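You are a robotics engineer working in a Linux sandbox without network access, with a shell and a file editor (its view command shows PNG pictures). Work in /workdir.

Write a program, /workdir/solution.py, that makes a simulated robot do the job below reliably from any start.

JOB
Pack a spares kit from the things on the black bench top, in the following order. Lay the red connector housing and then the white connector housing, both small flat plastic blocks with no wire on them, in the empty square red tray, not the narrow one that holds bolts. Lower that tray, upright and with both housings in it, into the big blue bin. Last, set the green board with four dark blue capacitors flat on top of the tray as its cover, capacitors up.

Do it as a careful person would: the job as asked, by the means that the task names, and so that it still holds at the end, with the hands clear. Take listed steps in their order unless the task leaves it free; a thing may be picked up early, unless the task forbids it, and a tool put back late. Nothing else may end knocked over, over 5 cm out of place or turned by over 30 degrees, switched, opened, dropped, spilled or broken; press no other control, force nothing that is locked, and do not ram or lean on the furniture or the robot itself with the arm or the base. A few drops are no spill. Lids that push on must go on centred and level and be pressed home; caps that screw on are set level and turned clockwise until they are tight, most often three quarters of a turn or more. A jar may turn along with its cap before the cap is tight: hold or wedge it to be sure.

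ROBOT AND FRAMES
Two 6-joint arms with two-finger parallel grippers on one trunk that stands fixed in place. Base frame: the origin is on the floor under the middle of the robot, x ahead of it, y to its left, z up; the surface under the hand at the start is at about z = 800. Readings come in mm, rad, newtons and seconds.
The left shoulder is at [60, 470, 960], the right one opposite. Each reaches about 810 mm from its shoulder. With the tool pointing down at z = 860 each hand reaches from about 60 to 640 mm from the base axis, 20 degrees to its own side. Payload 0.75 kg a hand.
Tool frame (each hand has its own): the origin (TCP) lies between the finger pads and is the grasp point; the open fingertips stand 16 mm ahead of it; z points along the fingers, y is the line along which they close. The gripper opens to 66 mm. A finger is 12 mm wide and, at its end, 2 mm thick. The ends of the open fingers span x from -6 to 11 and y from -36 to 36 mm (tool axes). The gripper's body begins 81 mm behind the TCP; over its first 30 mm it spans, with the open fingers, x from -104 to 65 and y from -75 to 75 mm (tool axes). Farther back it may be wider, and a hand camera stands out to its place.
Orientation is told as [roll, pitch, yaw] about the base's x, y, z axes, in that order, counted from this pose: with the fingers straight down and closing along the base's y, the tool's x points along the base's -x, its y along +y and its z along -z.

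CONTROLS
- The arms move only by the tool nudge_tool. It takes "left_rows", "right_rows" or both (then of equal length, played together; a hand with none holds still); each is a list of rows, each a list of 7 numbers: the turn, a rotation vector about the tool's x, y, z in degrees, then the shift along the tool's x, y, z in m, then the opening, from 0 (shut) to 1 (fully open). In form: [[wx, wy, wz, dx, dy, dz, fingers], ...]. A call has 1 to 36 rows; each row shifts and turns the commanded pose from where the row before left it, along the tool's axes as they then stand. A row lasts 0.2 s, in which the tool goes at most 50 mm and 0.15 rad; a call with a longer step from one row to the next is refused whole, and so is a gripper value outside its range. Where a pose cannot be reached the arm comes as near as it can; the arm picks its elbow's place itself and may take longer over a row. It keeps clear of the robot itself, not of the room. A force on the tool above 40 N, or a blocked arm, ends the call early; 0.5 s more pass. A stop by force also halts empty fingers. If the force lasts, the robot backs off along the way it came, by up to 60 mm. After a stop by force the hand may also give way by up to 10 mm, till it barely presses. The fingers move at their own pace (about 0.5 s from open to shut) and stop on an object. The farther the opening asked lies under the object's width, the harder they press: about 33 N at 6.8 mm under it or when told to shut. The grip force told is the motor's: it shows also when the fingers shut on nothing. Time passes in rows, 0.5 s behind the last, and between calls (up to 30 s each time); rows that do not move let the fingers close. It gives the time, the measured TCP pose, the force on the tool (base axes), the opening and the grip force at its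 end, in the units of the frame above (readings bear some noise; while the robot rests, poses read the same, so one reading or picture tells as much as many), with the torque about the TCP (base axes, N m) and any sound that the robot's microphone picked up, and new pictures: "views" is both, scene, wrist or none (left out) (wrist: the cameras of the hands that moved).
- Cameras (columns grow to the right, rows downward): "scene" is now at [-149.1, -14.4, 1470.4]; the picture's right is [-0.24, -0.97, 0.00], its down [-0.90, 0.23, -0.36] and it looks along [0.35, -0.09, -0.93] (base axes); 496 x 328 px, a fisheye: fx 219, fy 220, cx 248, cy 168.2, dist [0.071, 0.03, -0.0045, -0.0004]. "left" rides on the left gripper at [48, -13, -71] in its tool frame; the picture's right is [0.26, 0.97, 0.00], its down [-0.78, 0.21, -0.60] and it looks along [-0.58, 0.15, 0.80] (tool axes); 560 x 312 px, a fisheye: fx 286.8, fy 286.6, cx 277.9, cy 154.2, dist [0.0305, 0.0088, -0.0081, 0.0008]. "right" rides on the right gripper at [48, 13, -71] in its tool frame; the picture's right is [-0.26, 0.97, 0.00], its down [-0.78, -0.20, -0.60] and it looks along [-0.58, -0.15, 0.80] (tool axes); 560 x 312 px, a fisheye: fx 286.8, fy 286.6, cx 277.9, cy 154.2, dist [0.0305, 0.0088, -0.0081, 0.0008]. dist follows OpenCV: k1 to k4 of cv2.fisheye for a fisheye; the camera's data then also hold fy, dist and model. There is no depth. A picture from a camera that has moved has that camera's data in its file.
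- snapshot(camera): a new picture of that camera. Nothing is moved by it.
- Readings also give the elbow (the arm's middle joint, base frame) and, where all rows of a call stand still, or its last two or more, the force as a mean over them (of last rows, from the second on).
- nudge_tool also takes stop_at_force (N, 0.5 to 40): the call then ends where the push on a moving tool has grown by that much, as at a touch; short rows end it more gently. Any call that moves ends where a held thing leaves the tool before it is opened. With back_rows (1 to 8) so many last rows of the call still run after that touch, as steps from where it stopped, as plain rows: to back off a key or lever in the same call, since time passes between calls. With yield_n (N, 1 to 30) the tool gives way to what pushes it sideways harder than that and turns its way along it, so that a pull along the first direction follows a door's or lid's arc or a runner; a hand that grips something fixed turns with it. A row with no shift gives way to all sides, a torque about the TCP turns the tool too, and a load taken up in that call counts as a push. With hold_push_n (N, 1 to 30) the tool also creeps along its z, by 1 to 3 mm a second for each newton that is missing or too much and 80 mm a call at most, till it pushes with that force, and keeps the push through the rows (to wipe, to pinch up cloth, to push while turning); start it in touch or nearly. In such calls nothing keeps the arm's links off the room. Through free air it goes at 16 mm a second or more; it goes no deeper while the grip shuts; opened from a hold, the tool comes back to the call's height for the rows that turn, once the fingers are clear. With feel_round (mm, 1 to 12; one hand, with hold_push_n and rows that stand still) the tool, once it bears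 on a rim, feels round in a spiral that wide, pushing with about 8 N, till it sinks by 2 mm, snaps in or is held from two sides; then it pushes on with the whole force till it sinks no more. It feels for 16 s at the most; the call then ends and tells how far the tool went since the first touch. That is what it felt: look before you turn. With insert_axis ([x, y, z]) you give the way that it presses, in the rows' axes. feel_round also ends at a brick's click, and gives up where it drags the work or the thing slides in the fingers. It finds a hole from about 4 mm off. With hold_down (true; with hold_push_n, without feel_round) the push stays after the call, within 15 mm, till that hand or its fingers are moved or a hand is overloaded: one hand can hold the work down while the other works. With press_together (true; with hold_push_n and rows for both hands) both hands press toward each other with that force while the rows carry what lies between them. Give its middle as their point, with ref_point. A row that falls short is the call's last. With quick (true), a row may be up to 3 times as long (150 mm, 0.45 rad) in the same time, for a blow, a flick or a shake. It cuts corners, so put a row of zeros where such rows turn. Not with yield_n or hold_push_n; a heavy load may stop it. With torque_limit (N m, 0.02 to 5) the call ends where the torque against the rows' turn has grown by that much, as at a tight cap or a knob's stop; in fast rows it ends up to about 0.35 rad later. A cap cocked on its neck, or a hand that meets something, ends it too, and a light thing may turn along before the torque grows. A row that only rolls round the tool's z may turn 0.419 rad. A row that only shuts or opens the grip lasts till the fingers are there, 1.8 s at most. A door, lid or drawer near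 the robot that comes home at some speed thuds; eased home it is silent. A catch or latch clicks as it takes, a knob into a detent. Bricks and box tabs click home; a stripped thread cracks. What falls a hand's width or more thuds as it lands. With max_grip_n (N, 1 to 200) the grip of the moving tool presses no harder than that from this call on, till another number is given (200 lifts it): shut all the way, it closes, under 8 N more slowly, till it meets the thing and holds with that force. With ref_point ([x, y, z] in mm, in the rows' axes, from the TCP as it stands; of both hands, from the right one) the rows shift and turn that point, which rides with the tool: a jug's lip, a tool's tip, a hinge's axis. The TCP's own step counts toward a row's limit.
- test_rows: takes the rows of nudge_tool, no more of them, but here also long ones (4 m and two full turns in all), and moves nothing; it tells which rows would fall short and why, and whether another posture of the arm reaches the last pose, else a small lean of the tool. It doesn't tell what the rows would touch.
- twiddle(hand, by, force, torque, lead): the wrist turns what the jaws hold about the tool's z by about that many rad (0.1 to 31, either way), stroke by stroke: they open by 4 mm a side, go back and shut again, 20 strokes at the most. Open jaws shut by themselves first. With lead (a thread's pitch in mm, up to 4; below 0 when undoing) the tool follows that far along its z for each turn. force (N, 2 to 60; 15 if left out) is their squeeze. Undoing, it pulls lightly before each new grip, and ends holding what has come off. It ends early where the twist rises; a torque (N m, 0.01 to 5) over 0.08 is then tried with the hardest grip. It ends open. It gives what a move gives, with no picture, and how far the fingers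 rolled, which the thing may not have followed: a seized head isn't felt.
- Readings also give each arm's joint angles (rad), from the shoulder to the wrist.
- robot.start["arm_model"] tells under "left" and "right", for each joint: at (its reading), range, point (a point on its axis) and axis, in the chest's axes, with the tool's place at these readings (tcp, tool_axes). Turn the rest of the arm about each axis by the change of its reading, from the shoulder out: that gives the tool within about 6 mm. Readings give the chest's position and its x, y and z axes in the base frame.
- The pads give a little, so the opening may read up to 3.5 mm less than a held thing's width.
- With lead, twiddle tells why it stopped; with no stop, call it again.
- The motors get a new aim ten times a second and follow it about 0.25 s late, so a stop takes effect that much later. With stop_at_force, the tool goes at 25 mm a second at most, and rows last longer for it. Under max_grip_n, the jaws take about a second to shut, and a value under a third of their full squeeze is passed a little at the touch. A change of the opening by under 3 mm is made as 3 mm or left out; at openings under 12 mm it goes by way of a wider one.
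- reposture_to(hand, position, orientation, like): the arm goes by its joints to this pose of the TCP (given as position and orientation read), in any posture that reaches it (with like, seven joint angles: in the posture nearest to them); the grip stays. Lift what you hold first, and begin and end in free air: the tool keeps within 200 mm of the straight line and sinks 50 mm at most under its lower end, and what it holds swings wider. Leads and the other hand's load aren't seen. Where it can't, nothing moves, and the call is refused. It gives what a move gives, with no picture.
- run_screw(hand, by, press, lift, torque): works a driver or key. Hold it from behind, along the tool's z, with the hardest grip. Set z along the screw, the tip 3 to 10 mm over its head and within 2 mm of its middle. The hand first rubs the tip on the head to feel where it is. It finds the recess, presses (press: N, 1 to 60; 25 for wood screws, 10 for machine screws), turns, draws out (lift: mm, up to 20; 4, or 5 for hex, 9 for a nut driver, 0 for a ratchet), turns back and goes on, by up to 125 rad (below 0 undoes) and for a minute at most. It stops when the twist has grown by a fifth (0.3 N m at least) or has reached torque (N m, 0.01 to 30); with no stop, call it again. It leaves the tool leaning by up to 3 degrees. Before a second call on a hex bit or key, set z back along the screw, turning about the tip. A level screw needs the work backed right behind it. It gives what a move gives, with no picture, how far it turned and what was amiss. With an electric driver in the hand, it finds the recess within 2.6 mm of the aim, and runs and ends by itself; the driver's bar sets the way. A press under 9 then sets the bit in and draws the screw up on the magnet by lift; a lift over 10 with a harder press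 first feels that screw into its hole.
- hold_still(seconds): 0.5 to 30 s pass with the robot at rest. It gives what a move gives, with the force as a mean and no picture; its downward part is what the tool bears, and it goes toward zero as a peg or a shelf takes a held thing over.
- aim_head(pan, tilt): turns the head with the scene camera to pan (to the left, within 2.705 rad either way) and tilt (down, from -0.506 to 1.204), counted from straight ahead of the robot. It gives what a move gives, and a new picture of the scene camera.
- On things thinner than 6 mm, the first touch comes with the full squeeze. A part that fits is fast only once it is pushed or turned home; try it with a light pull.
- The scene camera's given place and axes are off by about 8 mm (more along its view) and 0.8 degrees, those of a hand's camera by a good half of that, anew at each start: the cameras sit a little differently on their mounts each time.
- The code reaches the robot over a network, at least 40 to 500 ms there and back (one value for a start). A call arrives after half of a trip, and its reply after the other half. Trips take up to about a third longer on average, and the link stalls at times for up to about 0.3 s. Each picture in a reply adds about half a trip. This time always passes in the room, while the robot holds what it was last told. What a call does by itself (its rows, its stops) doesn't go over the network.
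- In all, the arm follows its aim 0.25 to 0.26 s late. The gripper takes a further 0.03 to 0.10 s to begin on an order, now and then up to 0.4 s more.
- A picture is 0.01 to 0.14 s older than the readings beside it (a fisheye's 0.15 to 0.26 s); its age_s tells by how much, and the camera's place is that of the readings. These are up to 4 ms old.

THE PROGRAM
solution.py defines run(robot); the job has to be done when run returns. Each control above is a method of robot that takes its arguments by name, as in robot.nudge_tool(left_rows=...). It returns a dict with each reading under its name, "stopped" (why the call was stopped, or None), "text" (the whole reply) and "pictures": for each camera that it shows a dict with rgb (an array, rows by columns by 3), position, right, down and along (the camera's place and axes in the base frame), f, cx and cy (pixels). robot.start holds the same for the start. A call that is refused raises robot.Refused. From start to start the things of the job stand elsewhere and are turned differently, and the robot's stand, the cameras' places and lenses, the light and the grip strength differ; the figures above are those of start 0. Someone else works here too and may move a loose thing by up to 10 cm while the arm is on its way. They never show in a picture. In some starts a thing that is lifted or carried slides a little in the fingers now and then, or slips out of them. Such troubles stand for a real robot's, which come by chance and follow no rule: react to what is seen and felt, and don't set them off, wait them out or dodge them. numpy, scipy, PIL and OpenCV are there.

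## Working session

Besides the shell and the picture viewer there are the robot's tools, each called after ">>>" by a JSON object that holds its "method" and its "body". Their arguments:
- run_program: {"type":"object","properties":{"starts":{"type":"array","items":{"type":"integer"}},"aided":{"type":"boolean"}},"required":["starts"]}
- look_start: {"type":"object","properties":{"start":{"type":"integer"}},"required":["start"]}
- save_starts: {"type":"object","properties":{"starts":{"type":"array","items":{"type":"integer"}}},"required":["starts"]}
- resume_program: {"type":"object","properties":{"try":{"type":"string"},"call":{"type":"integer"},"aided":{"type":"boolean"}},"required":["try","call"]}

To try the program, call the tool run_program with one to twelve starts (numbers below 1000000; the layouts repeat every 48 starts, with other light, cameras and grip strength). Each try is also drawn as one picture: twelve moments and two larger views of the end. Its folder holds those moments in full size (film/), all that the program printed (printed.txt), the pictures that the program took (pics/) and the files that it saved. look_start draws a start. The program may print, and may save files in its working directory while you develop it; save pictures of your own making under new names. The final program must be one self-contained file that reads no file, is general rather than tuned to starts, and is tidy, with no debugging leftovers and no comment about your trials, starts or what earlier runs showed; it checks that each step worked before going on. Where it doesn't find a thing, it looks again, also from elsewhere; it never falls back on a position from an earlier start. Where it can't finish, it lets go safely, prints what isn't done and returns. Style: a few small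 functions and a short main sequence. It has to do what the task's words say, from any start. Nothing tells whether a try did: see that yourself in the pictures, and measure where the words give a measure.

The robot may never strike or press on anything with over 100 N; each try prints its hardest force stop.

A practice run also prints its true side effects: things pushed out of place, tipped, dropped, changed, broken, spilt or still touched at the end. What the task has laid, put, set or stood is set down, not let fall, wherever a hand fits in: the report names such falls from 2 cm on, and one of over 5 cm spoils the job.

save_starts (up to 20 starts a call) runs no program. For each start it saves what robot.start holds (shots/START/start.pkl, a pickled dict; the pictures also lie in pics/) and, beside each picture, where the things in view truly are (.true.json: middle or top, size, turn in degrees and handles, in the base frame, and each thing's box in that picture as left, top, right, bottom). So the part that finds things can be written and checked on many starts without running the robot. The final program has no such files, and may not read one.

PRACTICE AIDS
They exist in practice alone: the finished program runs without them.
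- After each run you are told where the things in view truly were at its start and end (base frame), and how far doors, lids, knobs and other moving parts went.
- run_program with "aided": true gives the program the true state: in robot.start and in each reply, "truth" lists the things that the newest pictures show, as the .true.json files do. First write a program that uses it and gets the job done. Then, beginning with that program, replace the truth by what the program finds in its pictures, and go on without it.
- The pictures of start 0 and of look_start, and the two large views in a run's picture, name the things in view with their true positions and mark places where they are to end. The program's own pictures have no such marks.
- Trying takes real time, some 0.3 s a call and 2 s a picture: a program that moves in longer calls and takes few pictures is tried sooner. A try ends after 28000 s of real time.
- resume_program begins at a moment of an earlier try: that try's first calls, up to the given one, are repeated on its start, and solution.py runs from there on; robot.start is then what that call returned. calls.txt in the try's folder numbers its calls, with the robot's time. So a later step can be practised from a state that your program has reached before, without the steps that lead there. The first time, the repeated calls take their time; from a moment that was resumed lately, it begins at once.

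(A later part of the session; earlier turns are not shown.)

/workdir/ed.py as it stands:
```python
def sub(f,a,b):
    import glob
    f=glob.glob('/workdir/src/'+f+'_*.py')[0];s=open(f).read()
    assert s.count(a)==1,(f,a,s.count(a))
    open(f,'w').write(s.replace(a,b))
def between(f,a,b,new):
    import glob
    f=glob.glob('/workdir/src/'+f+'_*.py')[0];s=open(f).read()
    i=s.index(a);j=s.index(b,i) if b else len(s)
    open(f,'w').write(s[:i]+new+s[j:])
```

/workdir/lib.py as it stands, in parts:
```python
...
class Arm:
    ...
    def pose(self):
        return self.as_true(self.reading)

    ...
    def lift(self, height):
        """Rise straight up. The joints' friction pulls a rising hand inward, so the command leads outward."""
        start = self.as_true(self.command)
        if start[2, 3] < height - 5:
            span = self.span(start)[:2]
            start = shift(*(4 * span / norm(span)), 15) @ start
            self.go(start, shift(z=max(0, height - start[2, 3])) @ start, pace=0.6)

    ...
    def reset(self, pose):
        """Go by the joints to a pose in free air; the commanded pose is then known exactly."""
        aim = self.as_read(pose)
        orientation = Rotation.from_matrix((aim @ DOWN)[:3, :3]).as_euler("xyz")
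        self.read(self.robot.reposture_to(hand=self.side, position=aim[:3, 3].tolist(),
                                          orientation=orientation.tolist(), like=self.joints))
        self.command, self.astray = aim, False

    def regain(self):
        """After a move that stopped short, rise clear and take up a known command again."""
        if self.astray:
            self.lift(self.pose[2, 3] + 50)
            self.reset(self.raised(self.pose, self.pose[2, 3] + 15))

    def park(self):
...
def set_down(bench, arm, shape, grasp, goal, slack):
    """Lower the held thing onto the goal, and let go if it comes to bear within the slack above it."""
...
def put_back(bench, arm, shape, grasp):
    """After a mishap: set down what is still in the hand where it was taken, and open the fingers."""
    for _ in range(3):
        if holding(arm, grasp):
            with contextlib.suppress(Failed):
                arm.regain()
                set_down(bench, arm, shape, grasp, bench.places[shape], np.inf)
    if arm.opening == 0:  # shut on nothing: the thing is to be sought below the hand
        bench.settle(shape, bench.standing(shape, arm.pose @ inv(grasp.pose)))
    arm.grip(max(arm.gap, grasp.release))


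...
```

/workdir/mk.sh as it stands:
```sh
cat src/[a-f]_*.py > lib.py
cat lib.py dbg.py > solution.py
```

```bash
cd /workdir && cat src/c_vision.py src/e_bench.py; cat dbg.py
```

```text
# ---------------------------------------------------------------- seeing

# fitting: the share of the visible outline that lies on edges; visible: the share of the outline in sight.
Fit = namedtuple("Fit", "pose fitting visible")


def camera_pose(picture):
    pose = shift(*picture["position"])
    axes = np.column_stack([picture["right"], picture["down"], picture["along"]])
    pose[:3, :3] = Rotation.from_matrix(axes).as_matrix()
    return pose


def balanced(rgb):
    """The picture's channels, smoothed, with the colour cast of its grey parts taken out."""
    rgb = cv2.GaussianBlur(rgb.astype(np.float32), (0, 0), 0.7)
    grey = rgb[(np.ptp(rgb, axis=2) < 0.25 * rgb.max(axis=2)) & (rgb.max(axis=2) < 240)]
    cast = np.median(grey / grey.mean(axis=1, keepdims=True), axis=0) if len(grey) else 1
    return cv2.split(rgb / np.float32(cast))


class View:
    """A picture with its camera's pose, and the bodies that block its sight."""

    def __init__(self, picture, camera, screens=()):
        self.picture, self.camera = picture, camera
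        self.rgb = balanced(picture["rgb"])
        self.clear = self.uncovered(screens)

    def project(self, points):
        lens = self.picture
        x, y, z = np.moveaxis(apply(inv(self.camera), points), -1, 0)
        off_axis = np.hypot(x, y) + 1e-9
        angle = np.minimum(np.arctan2(off_axis, z), 1.6)
        scale = angle * np.polyval([*lens["dist"][::-1], 1], angle ** 2) / off_axis
        return np.stack([lens["cx"] + lens["f"] * scale * x, lens["cy"] + lens["fy"] * scale * y], -1)

    def uncovered(self, bodies):
        """Mask of the pixels away from these convex bodies and from the picture's edge."""
        mask = np.ones(self.rgb[0].shape, np.float32)
        share = np.linspace(0, 0.5, 3)[:, None, None, None]
        for body in bodies:
            pixels = self.project((body[:, None] * share + body * (1 - share)).reshape(-1, 3))
            cv2.fillConvexPoly(mask, cv2.convexHull(pixels.round().astype(np.int32)), 0)
        return cv2.erode(mask, np.ones((5, 5), np.uint8), borderValue=0)

    def colour(self, name):
        return COLOURS[name][0](*self.rgb)

    def likeness(self, name):
        """From -1 (not this colour) to 1 (this colour); 0 where the sight is blocked."""
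        low, high = COLOURS[name][1:]
        return np.clip(2 * (self.colour(name) - low) / (high - low) - 1, -1, 1) * self.clear


def sample(image, pixels):
    """The image's values at these places, 0 outside it."""
    grid = pixels.reshape(len(pixels), -1, 2).astype(np.float32)
    return cv2.remap(image, grid, None, cv2.INTER_LINEAR).reshape(pixels.shape[:-1])


def stencil(outline, border, yaw, cell):
    """Weights that reward a face's colour inside its outline and punish it in the border."""
    half = int((norm(outline[:, :2], axis=1).max() + border) / cell) + 2
    inside = np.zeros((2 * half + 1,) * 2, np.uint8)
    corners = apply(turn(z=yaw), outline)[:, :2] / cell + half
    cv2.fillConvexPoly(inside, (corners * 16).round().astype(np.int32), 1, shift=4)
    around = (cv2.distanceTransform(1 - inside, cv2.DIST_L2, 3) * cell <= border) & (inside == 0)
    return (inside / inside.sum() - around / around.sum()).astype(np.float32) / 2


def search(view, shape, area, level, count=1):
    """The best places for a shape that stands at this level, as (score, pose), by colour alone."""
    cell = np.clip(np.ptp(shape.faces[0][1][:, 0]) / 40, 1.5, 5)
    margin = int(norm(shape.faces[0][1][:, :2], axis=1).max() / cell) + 8
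    xs, ys = (np.arange(low - margin * cell, high + margin * cell, cell) for low, high in area)
    yaws = np.arange(0, shape.period, np.radians(7.5))
    scores = np.ones((len(yaws), len(ys), len(xs)), np.float32)
    for colour, outline, border in shape.faces:
        ground = np.stack(np.broadcast_arrays(xs, ys[:, None], level + outline[0, 2]), -1)
        plan = sample(view.likeness(colour), view.project(ground))
        for score, yaw in zip(scores, yaws):
            match = cv2.filter2D(plan, -1, stencil(outline, border, yaw, cell), borderType=cv2.BORDER_CONSTANT)
            score *= np.maximum(match, 0) ** (1 / len(shape.faces))
    scores, xs, ys = scores[:, margin:-margin, margin:-margin], xs[margin:-margin], ys[margin:-margin]
    found = []
    for _ in range(count):
        k, j, i = np.unravel_index(scores.argmax(), scores.shape)
        found.append((float(scores[k, j, i]), shift(xs[i], ys[j], level) @ turn(z=yaws[k])))
        scores[:, np.hypot(xs - xs[i], ys[:, None] - ys[j]) < 30] = -1
    return found


def silhouette(body, eye, count):
    """Evenly spread points on a convex body's outline as seen from the eye, with their tangents."""
    sight = body - eye
    ahead = sight.mean(axis=0) / norm(sight.mean(axis=0))
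    right = np.cross(np.eye(3)[np.abs(ahead).argmin()], ahead)
    flat = np.column_stack([sight @ right, sight @ np.cross(ahead, right)]) / (sight @ ahead)[:, None]
    start = cv2.convexHull(1000 * flat.astype(np.float32), returnPoints=False).ravel()
    end = np.roll(start, -1)
    marks = np.r_[0, np.cumsum(norm(flat[end] - flat[start], axis=1))]
    where = np.interp((np.arange(count) + 0.5) / count * marks[-1], marks, np.arange(len(marks)))
    side = where.astype(int)
    tangents = body[end[side]] - body[start[side]]
    return body[start[side]] + tangents * (where - side)[:, None], tangents


def match_edges(view, shape, pose, span):
    """For each outline sample in sight: its point, the edge pixel within span, its normal, its strength."""
    steps = np.arange(-span - 1, span + 1.01, 0.25)
    matches = []
    for index, (colour, body, count) in enumerate(shape.parts):
        points, tangents = silhouette(body, (inv(pose) @ view.camera)[:3, 3], count)
        pixels = view.project(apply(pose, points))
        normals = (view.project(apply(pose, points + 0.01 * tangents)) - pixels)[:, ::-1] * (1, -1)
        normals /= norm(normals, axis=1, keepdims=True) + 1e-12
        clear = view.clear * view.uncovered([apply(pose, mast) for mast in shape.masts if index == 0])
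        lines = pixels[:, None] + normals[:, None] * steps[:, None]
        profiles = sample(view.colour(colour), lines)
        falls = (profiles[:, :-8] - profiles[:, 8:]) * (sample(clear, lines[:, 4:-4]) > 0.99)
        best = (falls * (1 - 0.4 * (steps[4:-4] / (span + 2)) ** 2)).argmax(axis=1)
        edges = pixels + normals * steps[best + 4, None]
        seen = (sample(clear, pixels) > 0.99) & (points[:, 2] > shape.lowest)
        matches.append([column[seen] for column in (points, edges, normals, falls.max(axis=1))])
    return [np.concatenate(column) for column in zip(*matches)]


def fit(view, shape, guess, pivot, spread, spans=(14, 8, 4, 2, 2)):
    """Lay the shape's outline on the picture's edges.

    spread: how far the guess may be off, in tilts about the pivot, in yaw and in shifts.
    """
    def posed(change):
        tilt_x, tilt_y, yaw, *step = change * spread
        return about(pivot, turn(tilt_x, tilt_y)) @ shift(*step) @ about(guess[:3, 3], turn(z=yaw)) @ guess

    def misfit(change):
        return ((view.project(apply(posed(change), points)) - edges) * normals).sum(axis=1)

    def cost(change):
        return np.r_[weights * misfit(change), change]

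    change = np.zeros(6)
    for span in spans:
        points, edges, normals, strength = match_edges(view, shape, posed(change), span)
        if len(points) < 8:
            return Fit(guess, 0, 0)
        for _ in range(3):
            weights = (strength > 10) / np.hypot(max(0.7, span / 4), misfit(change))
            change = least_squares(cost, change, method="lm", max_nfev=20).x
    fitting = (strength > 10) & (np.abs(misfit(change)) < 1.2)
    return Fit(posed(change), fitting.mean(), len(points) / sum(part[2] for part in shape.parts))


def merit(tried):
    """An outline that fits only when tilted is likely that of a thing turned another way."""
    return tried.fitting - tilt_of(tried.pose)


def refit(view, shape, guess, pivot, doubt):
    """Fit a shape that should be near the guess. doubt: of the camera's tilt and of its height."""
    size = np.ptp(view.project(apply(guess, shape.faces[0][1])), axis=0).max()
    spans = np.clip(np.round(size * np.array([0.14, 0.08, 0.04, 0.02, 0])), 2, (24, 14, 8, 4, 2))
    spread = np.array([doubt[0], doubt[0], 0.3, 25, 25, doubt[1]])
    return max((fit(view, form, guess, pivot, spread, spans) for form in (shape, *shape.forms)), key=merit)


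def locate(view, shape, area, level, pivot, doubt):
    """Search for a standing shape and fit it, in each quarter turn that its outline nearly allows."""
    quarters, enough = (1, 0.9) if shape in HOUSINGS else (round(shape.period / (np.pi / 2)), 0.4)
    fits = [refit(view, shape, place @ quarter, pivot, doubt)
            for score, place in search(view, shape, area, level, 2) if score > 0.12
            for quarter in headings(4)[:quarters]]
    return max(fits, key=lambda tried: merit(tried) * min(tried.visible, enough), default=Fit(np.eye(4), 0, 0))


def mismatch(view, shape, place):
    """The share of the pixels on and round a thing's place whose colour speaks against its being there."""
    colour, body, _ = shape.parts[0]
    outside, beyond = (view.uncovered([apply(place, body * (scale, scale, 1))]) for scale in (1, 1.6))
    wrong = view.likeness(colour) * (2 * outside - 1) > 0.5
    return (wrong[beyond == 0].sum() + 100) / (view.clear[beyond == 0].sum() + 100)


def overhang(view, board):
    """How far the tray lies off the middle of the board on it, by the red that shows round the board."""
    plane = np.mgrid[-100:101, -100:101, :1].T[0]
    red = plane[sample(view.likeness("red"), view.project(apply(board, plane))) > 0, :2]
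    if len(red) < 30:
        return np.zeros(2)
    (low, high), half = np.percentile(red, (1, 99), axis=0), TRAY.size[:2] / 2 + 1
    return np.maximum(high - half, 0) + np.minimum(low + half, 0)


# ---------------------------------------------------------------- where the things are

class Bench:
    """The things' places as last seen, and the looking that keeps them true."""

    def __init__(self, robot, arms):
        self.robot, self.arms = robot, arms
        self.places = {}
        self.laid = []     # the things that the hands have set down in their seats, in order
        self.busy = None   # the arm that is over the bench
        self.front = None  # the bench reaches at least to this x, since things were found standing there

    def use(self, arm):
        self.busy = arm
        for other in self.arms:
            if other is not arm:
                other.park()

    def over(self, support, place):
        """Whether the place lies within the support's rim."""
        if support not in self.places:
            return False
        return (np.abs((inv(self.places[support]) @ place)[:2, 3]) < support.size[:2] / 2 - 10).all()

    def ground(self, shape, place):
        """The height at which the thing would stand at this place."""
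        in_bin = shape is not BIN and self.over(BIN, place)
        on_tray = shape not in (BIN, TRAY) and self.over(TRAY, place)
        return BENCH + in_bin * BIN_FLOOR + on_tray * (TRAY_HEIGHT if shape is BOARD else TRAY_FLOOR)

    def standing(self, shape, place):
        """The thing's pose if it stood upright at, or straight below, this place."""
        return shift(*place[:2, 3], self.ground(shape, place)) @ turn(z=yaw_of(place))

    def settle(self, shape, place):
        """Note a thing's place; what it bears has gone with it, by the least turn that its outline allows."""
        if shape in (BIN, TRAY) and shape in self.places:
            before = self.places[shape]
            turned = turn(z=wrap(yaw_of(place) - yaw_of(before), np.pi / 2))
            motion = shift(*place[:3, 3]) @ turned @ shift(*-before[:3, 3])
            for other, old in list(self.places.items()):
                if other not in (BIN, shape) and self.over(shape, old):
                    self.places[other] = motion @ old
        self.places[shape] = place

    def seated(self, shape):
        """Whether the thing is where its step is to leave it."""
        step = STEPS[shape]
        if shape not in self.places or step.support not in self.places:
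            return False
        local = inv(self.places[step.support]) @ self.places[shape]
        inside = (np.abs(local[:2, 3]) < step.play).all()
        flat = tilt_of(local) < 0.08 and abs(local[2, 3] - step.seats[0][2, 3]) < 7
        square = abs(wrap(yaw_of(local), np.pi)) < 0.15
        return inside and (shape in HOUSINGS or flat) and (shape is not BOARD or square)

    def room(self, points, leaving_out):
        """The least distance from the points to the things and the robot's base."""
        least = min(100.0, norm(np.maximum(points[:, ::2] - PLINTH, 0), axis=1).min())
        for shape, place in self.places.items():
            if shape not in leaving_out:
                centres, halves = np.transpose(shape.blocks, (1, 0, 2))
                beyond = np.abs(apply(inv(place), points)[:, None] - centres) - halves
                least = min(least, np.sqrt((np.maximum(beyond, 0) ** 2).sum(axis=2).min()))
        return least

    def screens(self, shape, held=None):
        """What may hide the thing or be taken for it: a held thing, and the board with its white parts."""
        screens = {BOARD: self.places.get(BOARD), **dict([held] if held else [])}
        return [apply(place, body) for other, place in screens.items() if other is not shape and place is not None
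                for body in [other.parts[0][1], *(lattice(*block, step=500) for block in other.blocks)]]

    def sight(self, arm, shape, guess, whole=False, held=None):
        """Look for the thing at or near the guess, from where the hand is. Notes and returns its place, or None.

        whole: the hand stands back to see all of it, so that a large thing also tells how the hand leans.
        """
        view, pivot = arm.view(self.screens(shape, held)), arm.pose[:3, 3]
        gauge = whole and shape not in HOUSINGS
        least = (0.5 if shape in HOUSINGS else 0.15) + 0.15 * whole
        doubt = (0.04, 4) if gauge else (0.005, 1.5) if shape in HOUSINGS else (0.01, 2)
        seen = refit(view, shape, self.standing(shape, guess), pivot, doubt)
        if merit(seen) < (0.93 if gauge else 0.82) or seen.visible < least:
            found = locate(view, shape, around(guess, 130), self.ground(shape, guess), pivot, doubt)
            seen = max(seen, found, key=lambda tried: merit(tried) * (tried.visible > least))
        lookalikes = whole and (shape is TRAY or shape is WHITE and not self.over(TRAY, seen.pose))
        if seen.fitting < (0.73 if lookalikes else 0.6) or seen.visible < least:
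            return None
        place = seen.pose @ turn(z=shape.period * round((yaw_of(guess) - yaw_of(seen.pose)) / shape.period))
        if gauge and seen.fitting > 0.73 and seen.visible > 0.45 and tilt_of(place) < 0.06:
            place = arm.level(place, self.ground(shape, place))
        self.settle(shape, place)
        return place

    def overview(self, pan=0.0, tilt=0.85):
        self.use(None)
        return self.robot.aim_head(pan=pan, tilt=tilt)["pictures"]["scene"]

    def glimpses(self, picture, shape):
        """Likely places of the thing in a picture of the head camera, the best first."""
        view = View(picture, camera_pose(picture), self.screens(shape))
        return [place for score, place in search(view, shape, BENCH_AREA, BENCH, 3) if score > 0.2]

    def guesses(self, shape):
        """Where to look: where the thing was, where the head sees something like it, in tray and bin, all over."""
        if shape in self.places:
            yield self.places[shape]
        for pan, tilt in ((0, 0.85), (-0.3, 1.05)):
            yield from self.glimpses(self.overview(pan, tilt), shape)
        yield from [place for other, place in self.places.items() if other in (TRAY, BIN) and other is not shape]
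        for y, x in itertools.product(range(-400, 401, 160), (280, 480)):
            yield shift(x, y, BENCH)

    def inspect(self, arm, shape, guess):
        self.use(arm)
        arm.opening = WIDEST
        arm.travel(arm.vantage(shape, guess[:3, 3]))
        return self.sight(arm, shape, guess, whole=True)

    def find(self, shape, arm=None):
        """Find the thing in the middle of a hand camera's view, that of the nearer hand unless one is named."""
        for guess in self.guesses(shape):
            for _ in range(3):
                nearer = min(self.arms, key=lambda arm: norm(guess[:3, 3] - arm.shoulder))
                seen = self.inspect(arm or nearer, shape, guess)
                if seen is None:
                    break
                if apart(seen, guess) < 40:
                    return seen
                guess = seen
        self.places.pop(shape, None)
        raise Lost(f"the {shape.name} is not to be found")

    def calibrate(self, arm, shape, picture):
        """Learn how the hand is truly turned: its tilt from a standing thing, its yaw from the head's picture of it."""
        self.places[shape] = arm.level(self.find(shape, arm), BENCH)
        seen, view = self.find(shape, arm), View(picture, camera_pose(picture))
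        told = locate(view, shape, around(seen, 40), BENCH, view.camera[:3, 3], (0.01, 8))
        error = wrap(yaw_of(told.pose) - yaw_of(seen), np.pi / 2)
        if told.fitting > 0.5 and abs(error) < 0.2:
            arm.twist = turn(z=error) @ arm.twist
            self.find(shape, arm)
        else:
            print(f"The {arm.side} hand's yaw is taken as read.")

    def survey(self):
        """Calibrate both hands, and get to know where everything is."""
        for arm in self.arms:
            arm.calibrate_mount()
            arm.park()
            arm.reset(arm.home)
        picture = self.overview()
        for shape in (BOARD, BIN, TRAY, RED, WHITE):
            for place in self.glimpses(picture, shape)[:1]:
                self.places[shape] = place
        for arm, shape in zip(self.arms, (BOARD, BIN)):
            self.calibrate(arm, shape, picture)
            self.find(TRAY, arm)
        for shape in HOUSINGS:
            self.find(shape)
        self.front = min(place[0, 3] - shape.size[1] / 3 for shape, place in self.places.items())

    def peek(self):
        """If the board lies on the tray, see whether the tray has stayed under it."""
        board, tray = self.places[BOARD], self.places[TRAY]
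        if apart(board, tray) < 30:
            view = self.busy.view()
            tray = shift(*(apply(board, (*overhang(view, board), 0)) - tray[:3, 3])[:2]) @ tray
            view.clear *= view.uncovered(self.screens(TRAY))
            seen = refit(view, TRAY, tray, self.busy.pose[:3, 3], (0.005, 1))
            self.settle(TRAY, seen.pose if seen.fitting > 0.8 and seen.visible > 0.2 else tray)
            self.places[BOARD] = board

    def review(self, shape):
        """Look again at all that this thing's step may have changed."""
        if shape not in HOUSINGS:
            self.find(BIN)
        if shape is BOARD and apart(self.find(BOARD), self.places[TRAY]) < 110:
            self.peek()
            return
        self.find(TRAY)
        for housing in HOUSINGS[:1 if shape is RED else 2]:
            if self.sight(self.busy, housing, self.places[housing], whole=True) is None:
                self.find(housing)



# ---- development harness
import pickle, traceback, time
np.set_printoptions(suppress=True, precision=1, linewidth=170)
LOG = []
NOTES = []
SIGHTS = []
TRUE = {'tray': 'red connector tray', 'bin': 'blue rework bin', 'board': 'capacitor board', 'red housing': 'connector housing', 'white housing': 'connector housing'}
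def note(*a):
    NOTES.append('%3d %s' % (len(LOG) - 1, ' '.join(str(x) for x in a)))
_print = print
def print(*a):
    note('PRINT', *a); _print(len(LOG) - 1, *a)
class Logged:
    def __init__(s, robot):
        s.robot = robot; s.start = robot.start; s.Refused = robot.Refused; LOG.append(('start', {}, robot.start))
    def __getattr__(s, name):
        def call(**k):
            r = getattr(s.robot, name)(**k); LOG.append((name, k, r)); return r
        return call
def truth(name, near=None):
    for n, k, r in LOG[::-1]:
        T = [t for t in r.get('truth', []) if t['name'] == name and 'centre' in t]
        if T:
            return min(T, key=lambda t: 0 if near is None else norm(np.subtract(t['centre'][:2], near[:2])))
FITS = []
_refit = refit
def refit(*a):
    f = _refit(*a); FITS.append(f); return f
_sight = Bench.sight
def sight(s, arm, shape, guess, whole=False, held=None):
    reach, least = (130, 0.3) if whole else (0, 0.15)
    FITS.clear(); tw, rise = arm.twist, arm.rise
    scr = s.screens(shape, held); lvl = s.ground(shape, guess)
    p = _sight(s, arm, shape, guess, whole, held)
    SIGHTS.append(dict(i=len(LOG) - 1, side=arm.side, shape=shape.name, guess=guess, reach=reach, least=least, screens=scr, level=lvl, twist=tw, rise=rise, mount=arm.mount, place=p, held=held and held[0].name, fits=[tuple(f) for f in FITS]))
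    t = truth(TRUE[shape.name], (guess if p is None else p)[:3, 3]); b = max(FITS, key=lambda f: f.fitting * (f.visible > least))
    o = 'sight %s %s r%d first %.2f/%.2f best %.2f/%.2f' % (arm.side[0], shape.name[:5], reach, FITS[0].fitting, FITS[0].visible, b.fitting, b.visible)
    if p is None: o += ' NONE'
    else:
        o += ' at %s yaw %.1f tilt %.1f moved %.1f' % (p[:3, 3], np.degrees(yaw_of(p)), np.degrees(tilt_of(p)), apart(p, guess))
        if t: o += ' err %s %.1f' % (p[:2, 3] - t['centre'][:2], np.degrees(wrap(yaw_of(p) - np.radians(t['yaw']), np.pi / 2)))
    note(o, 'tw', np.degrees(rotvec(arm.twist)), '%.1f' % arm.rise)
    return p
Bench.sight = sight
_lower = Arm.lower
def lower(s, pose):
    n = len(LOG); e0 = (s.pose - pose)[:3, 3]; a = _lower(s, pose)
    note('lower', s.side[0], 'from', e0, 'to', (s.pose - pose)[:3, 3], 'lead', (s.command - s.reading)[:3, 3], 'calls', len(LOG) - n, 'stretch %.0f' % norm(s.span(pose)))
    return a
Arm.lower = lower
_grip = Arm.grip
def grip(s, o, *f):
    _grip(s, o, *f); note('grip', o, 'gap', s.gap, 'force', LOG[-1][2][s.side + '_gripper_force'])
Arm.grip = grip
_pick = pick
def pick(bench, arm, shape, grasp):
    note('PICK', arm.side, shape.name, 'grasp', [i for i, g in enumerate(shape.grasps) if g is grasp], 'lean %.0f' % np.degrees(tilt_of(grasp.pose @ DOWN)), 'open', grasp.opening, 't', LOG[-1][2]['t']); _pick(bench, arm, shape, grasp)
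_carry = carry
def carry(bench, arm, shape, grasp, tool):
    n = len(LOG)
    try: _carry(bench, arm, shape, grasp, tool)
    finally: note('carry underside', [round(r[arm.side + '_position'][2] + arm.rise - grasp.pose[2, 3] - BENCH) for _, _, r in LOG[n:]], 'lead', (arm.command - arm.reading)[:3, 3], 'gap', arm.gap)
_overhang = overhang
def overhang(*a):
    o = _overhang(*a); note('overhang', o); return o
_mismatch = mismatch
def mismatch(*a):
    o = _mismatch(*a); note('mismatch %.2f' % o); return o
_run = run
def run(robot):
    t0 = time.process_time()
    try:
        _run(Logged(robot))
    except Exception:
        note(traceback.format_exc()); _print(traceback.format_exc()[-600:])
    finally:
        note('END t', LOG[-1][2]['t'], 'cpu %.0f' % (time.process_time() - t0))
        pickle.dump(LOG, open('log.pkl', 'wb')); pickle.dump(SIGHTS, open('sights.pkl', 'wb')); open('notes.txt', 'w').write('\n'.join(NOTES) + '\n')
```

```bash
cd /workdir && cp -r src src_c6 && cat > e1.py <<'EOF'
from ed import *
sub('d', '''        if self.astray:
            self.lift(self.pose[2, 3] + 50)
''', '''        if self.astray:
            self.astray = False
            self.lift(self.pose[2, 3] + 50)
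''')
sub('d', '''        self.command, self.astray = aim, False
''', '''        self.command = aim
''')
sub('f', '''            with contextlib.suppress(Failed):
                arm.regain()
                set_down(''', '''            with contextlib.suppress(Failed, bench.robot.Refused):
                arm.regain()
                set_down(''')
EOF
PYTHONPATH=. python3 e1.py && sh mk.sh && python3 -c "import lib" && python3 -m pyflakes lib.py 2>&1 | head; awk 'length>120' lib.py | wc -l; cat fin.py; cat summ.py; ls; ls tries 2>/dev/null | tail -5
```

```text
python3.13: No module named pyflakes
0
"""fin.py PREFIX: last true state of the things in aided runs"""
import pickle,glob,sys,numpy as np
for d in sorted(glob.glob('runs/'+sys.argv[1]+'_*'),key=lambda d:int(d.split('start')[1])):
    L=pickle.load(open(d+'/log.pkl','rb'))
    def last(name,n=1,also=None):
        for i in range(len(L)-1,-1,-1):
            tr=L[i][2].get('truth',[]); T=[t for t in tr if t['name']==name and 'centre' in t]
            if len(T)>=n and (not also or any(t['name']==also and 'centre' in t for t in tr)): return i,T,tr
    i,H,tr=last('connector housing',2,'red connector tray'); t0=[t for t in tr if t['name']=='red connector tray' and 'centre' in t][0]
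    _,(T,),_=last('red connector tray'); _,(B,),_=last('capacitor board')
    print(d[5:],'housings@%d/%d'%(i,len(L)),[(round(float(np.hypot(*np.subtract(h['centre'],t0['centre'])[:2]))),h['centre'][2],h['tilt']) for h in H],'tray',T['centre'][2],T['tilt'],'board off',np.subtract(B['centre'],T['centre']).round(),B['tilt'],round((B['yaw']-T['yaw']+90)%180-90))
"""summ.py PREFIX: end state and troubles of aided runs"""
import pickle,glob,sys,re,numpy as np
for d in sorted(glob.glob('runs/'+sys.argv[1]+'_*'),key=lambda d:int(d.split('start')[1])):
    N=open(d+'/notes.txt').read().split('\n')
    print(d[5:],N[-2].strip(),'|',' '.join(' '.join(l.split()[2:]) for l in N if 'overhang' in l or 'mismatch' in l),'|','; '.join(l.split()[0]+l.split('PRINT')[1].replace('Trying again: ','')[:60] for l in N if 'PRINT' in l),'| NONE',[int(l.split()[0]) for l in N if 'NONE' in l], 'TRACE' if any('Traceback' in l for l in N) else '')
D.pkl
D13.pkl
an1.py
an10.py
an11.py
an12.py
an13.py
an14.py
an15.py
an16.py
an17.py
an18.py
an19.py
an2.py
an20.py
an21.py
an3.py
an4.py
an5.py
an6.py
an7.py
an8.py
an9.py
base.py
cam.py
cmp.py
dbg.py
e1.py
ed.py
ex1.py
ex2.py
ex3.py
ex4.py
ex5.py
ex6.py
ex7.py
ex8.py
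fin.py
fingers.py
kin.py
lib.py
mk.sh
mkex.py
mont.py
mount.pkl
nt.sh
p1.txt
p2.txt
pics
rd.py
runs
shots
show.py
solution.py
src
src_c5
src_c6
src_old
start0
summ.py
sv.py
t_fill.py
t_head.py
t_hous.py
t_over.py
t_peek.py
t_plan.py
t_plan2.py
t_plan3.py
t_scene.py
t_wrist.py
tab.py
tr.py
v
vis0.py
```

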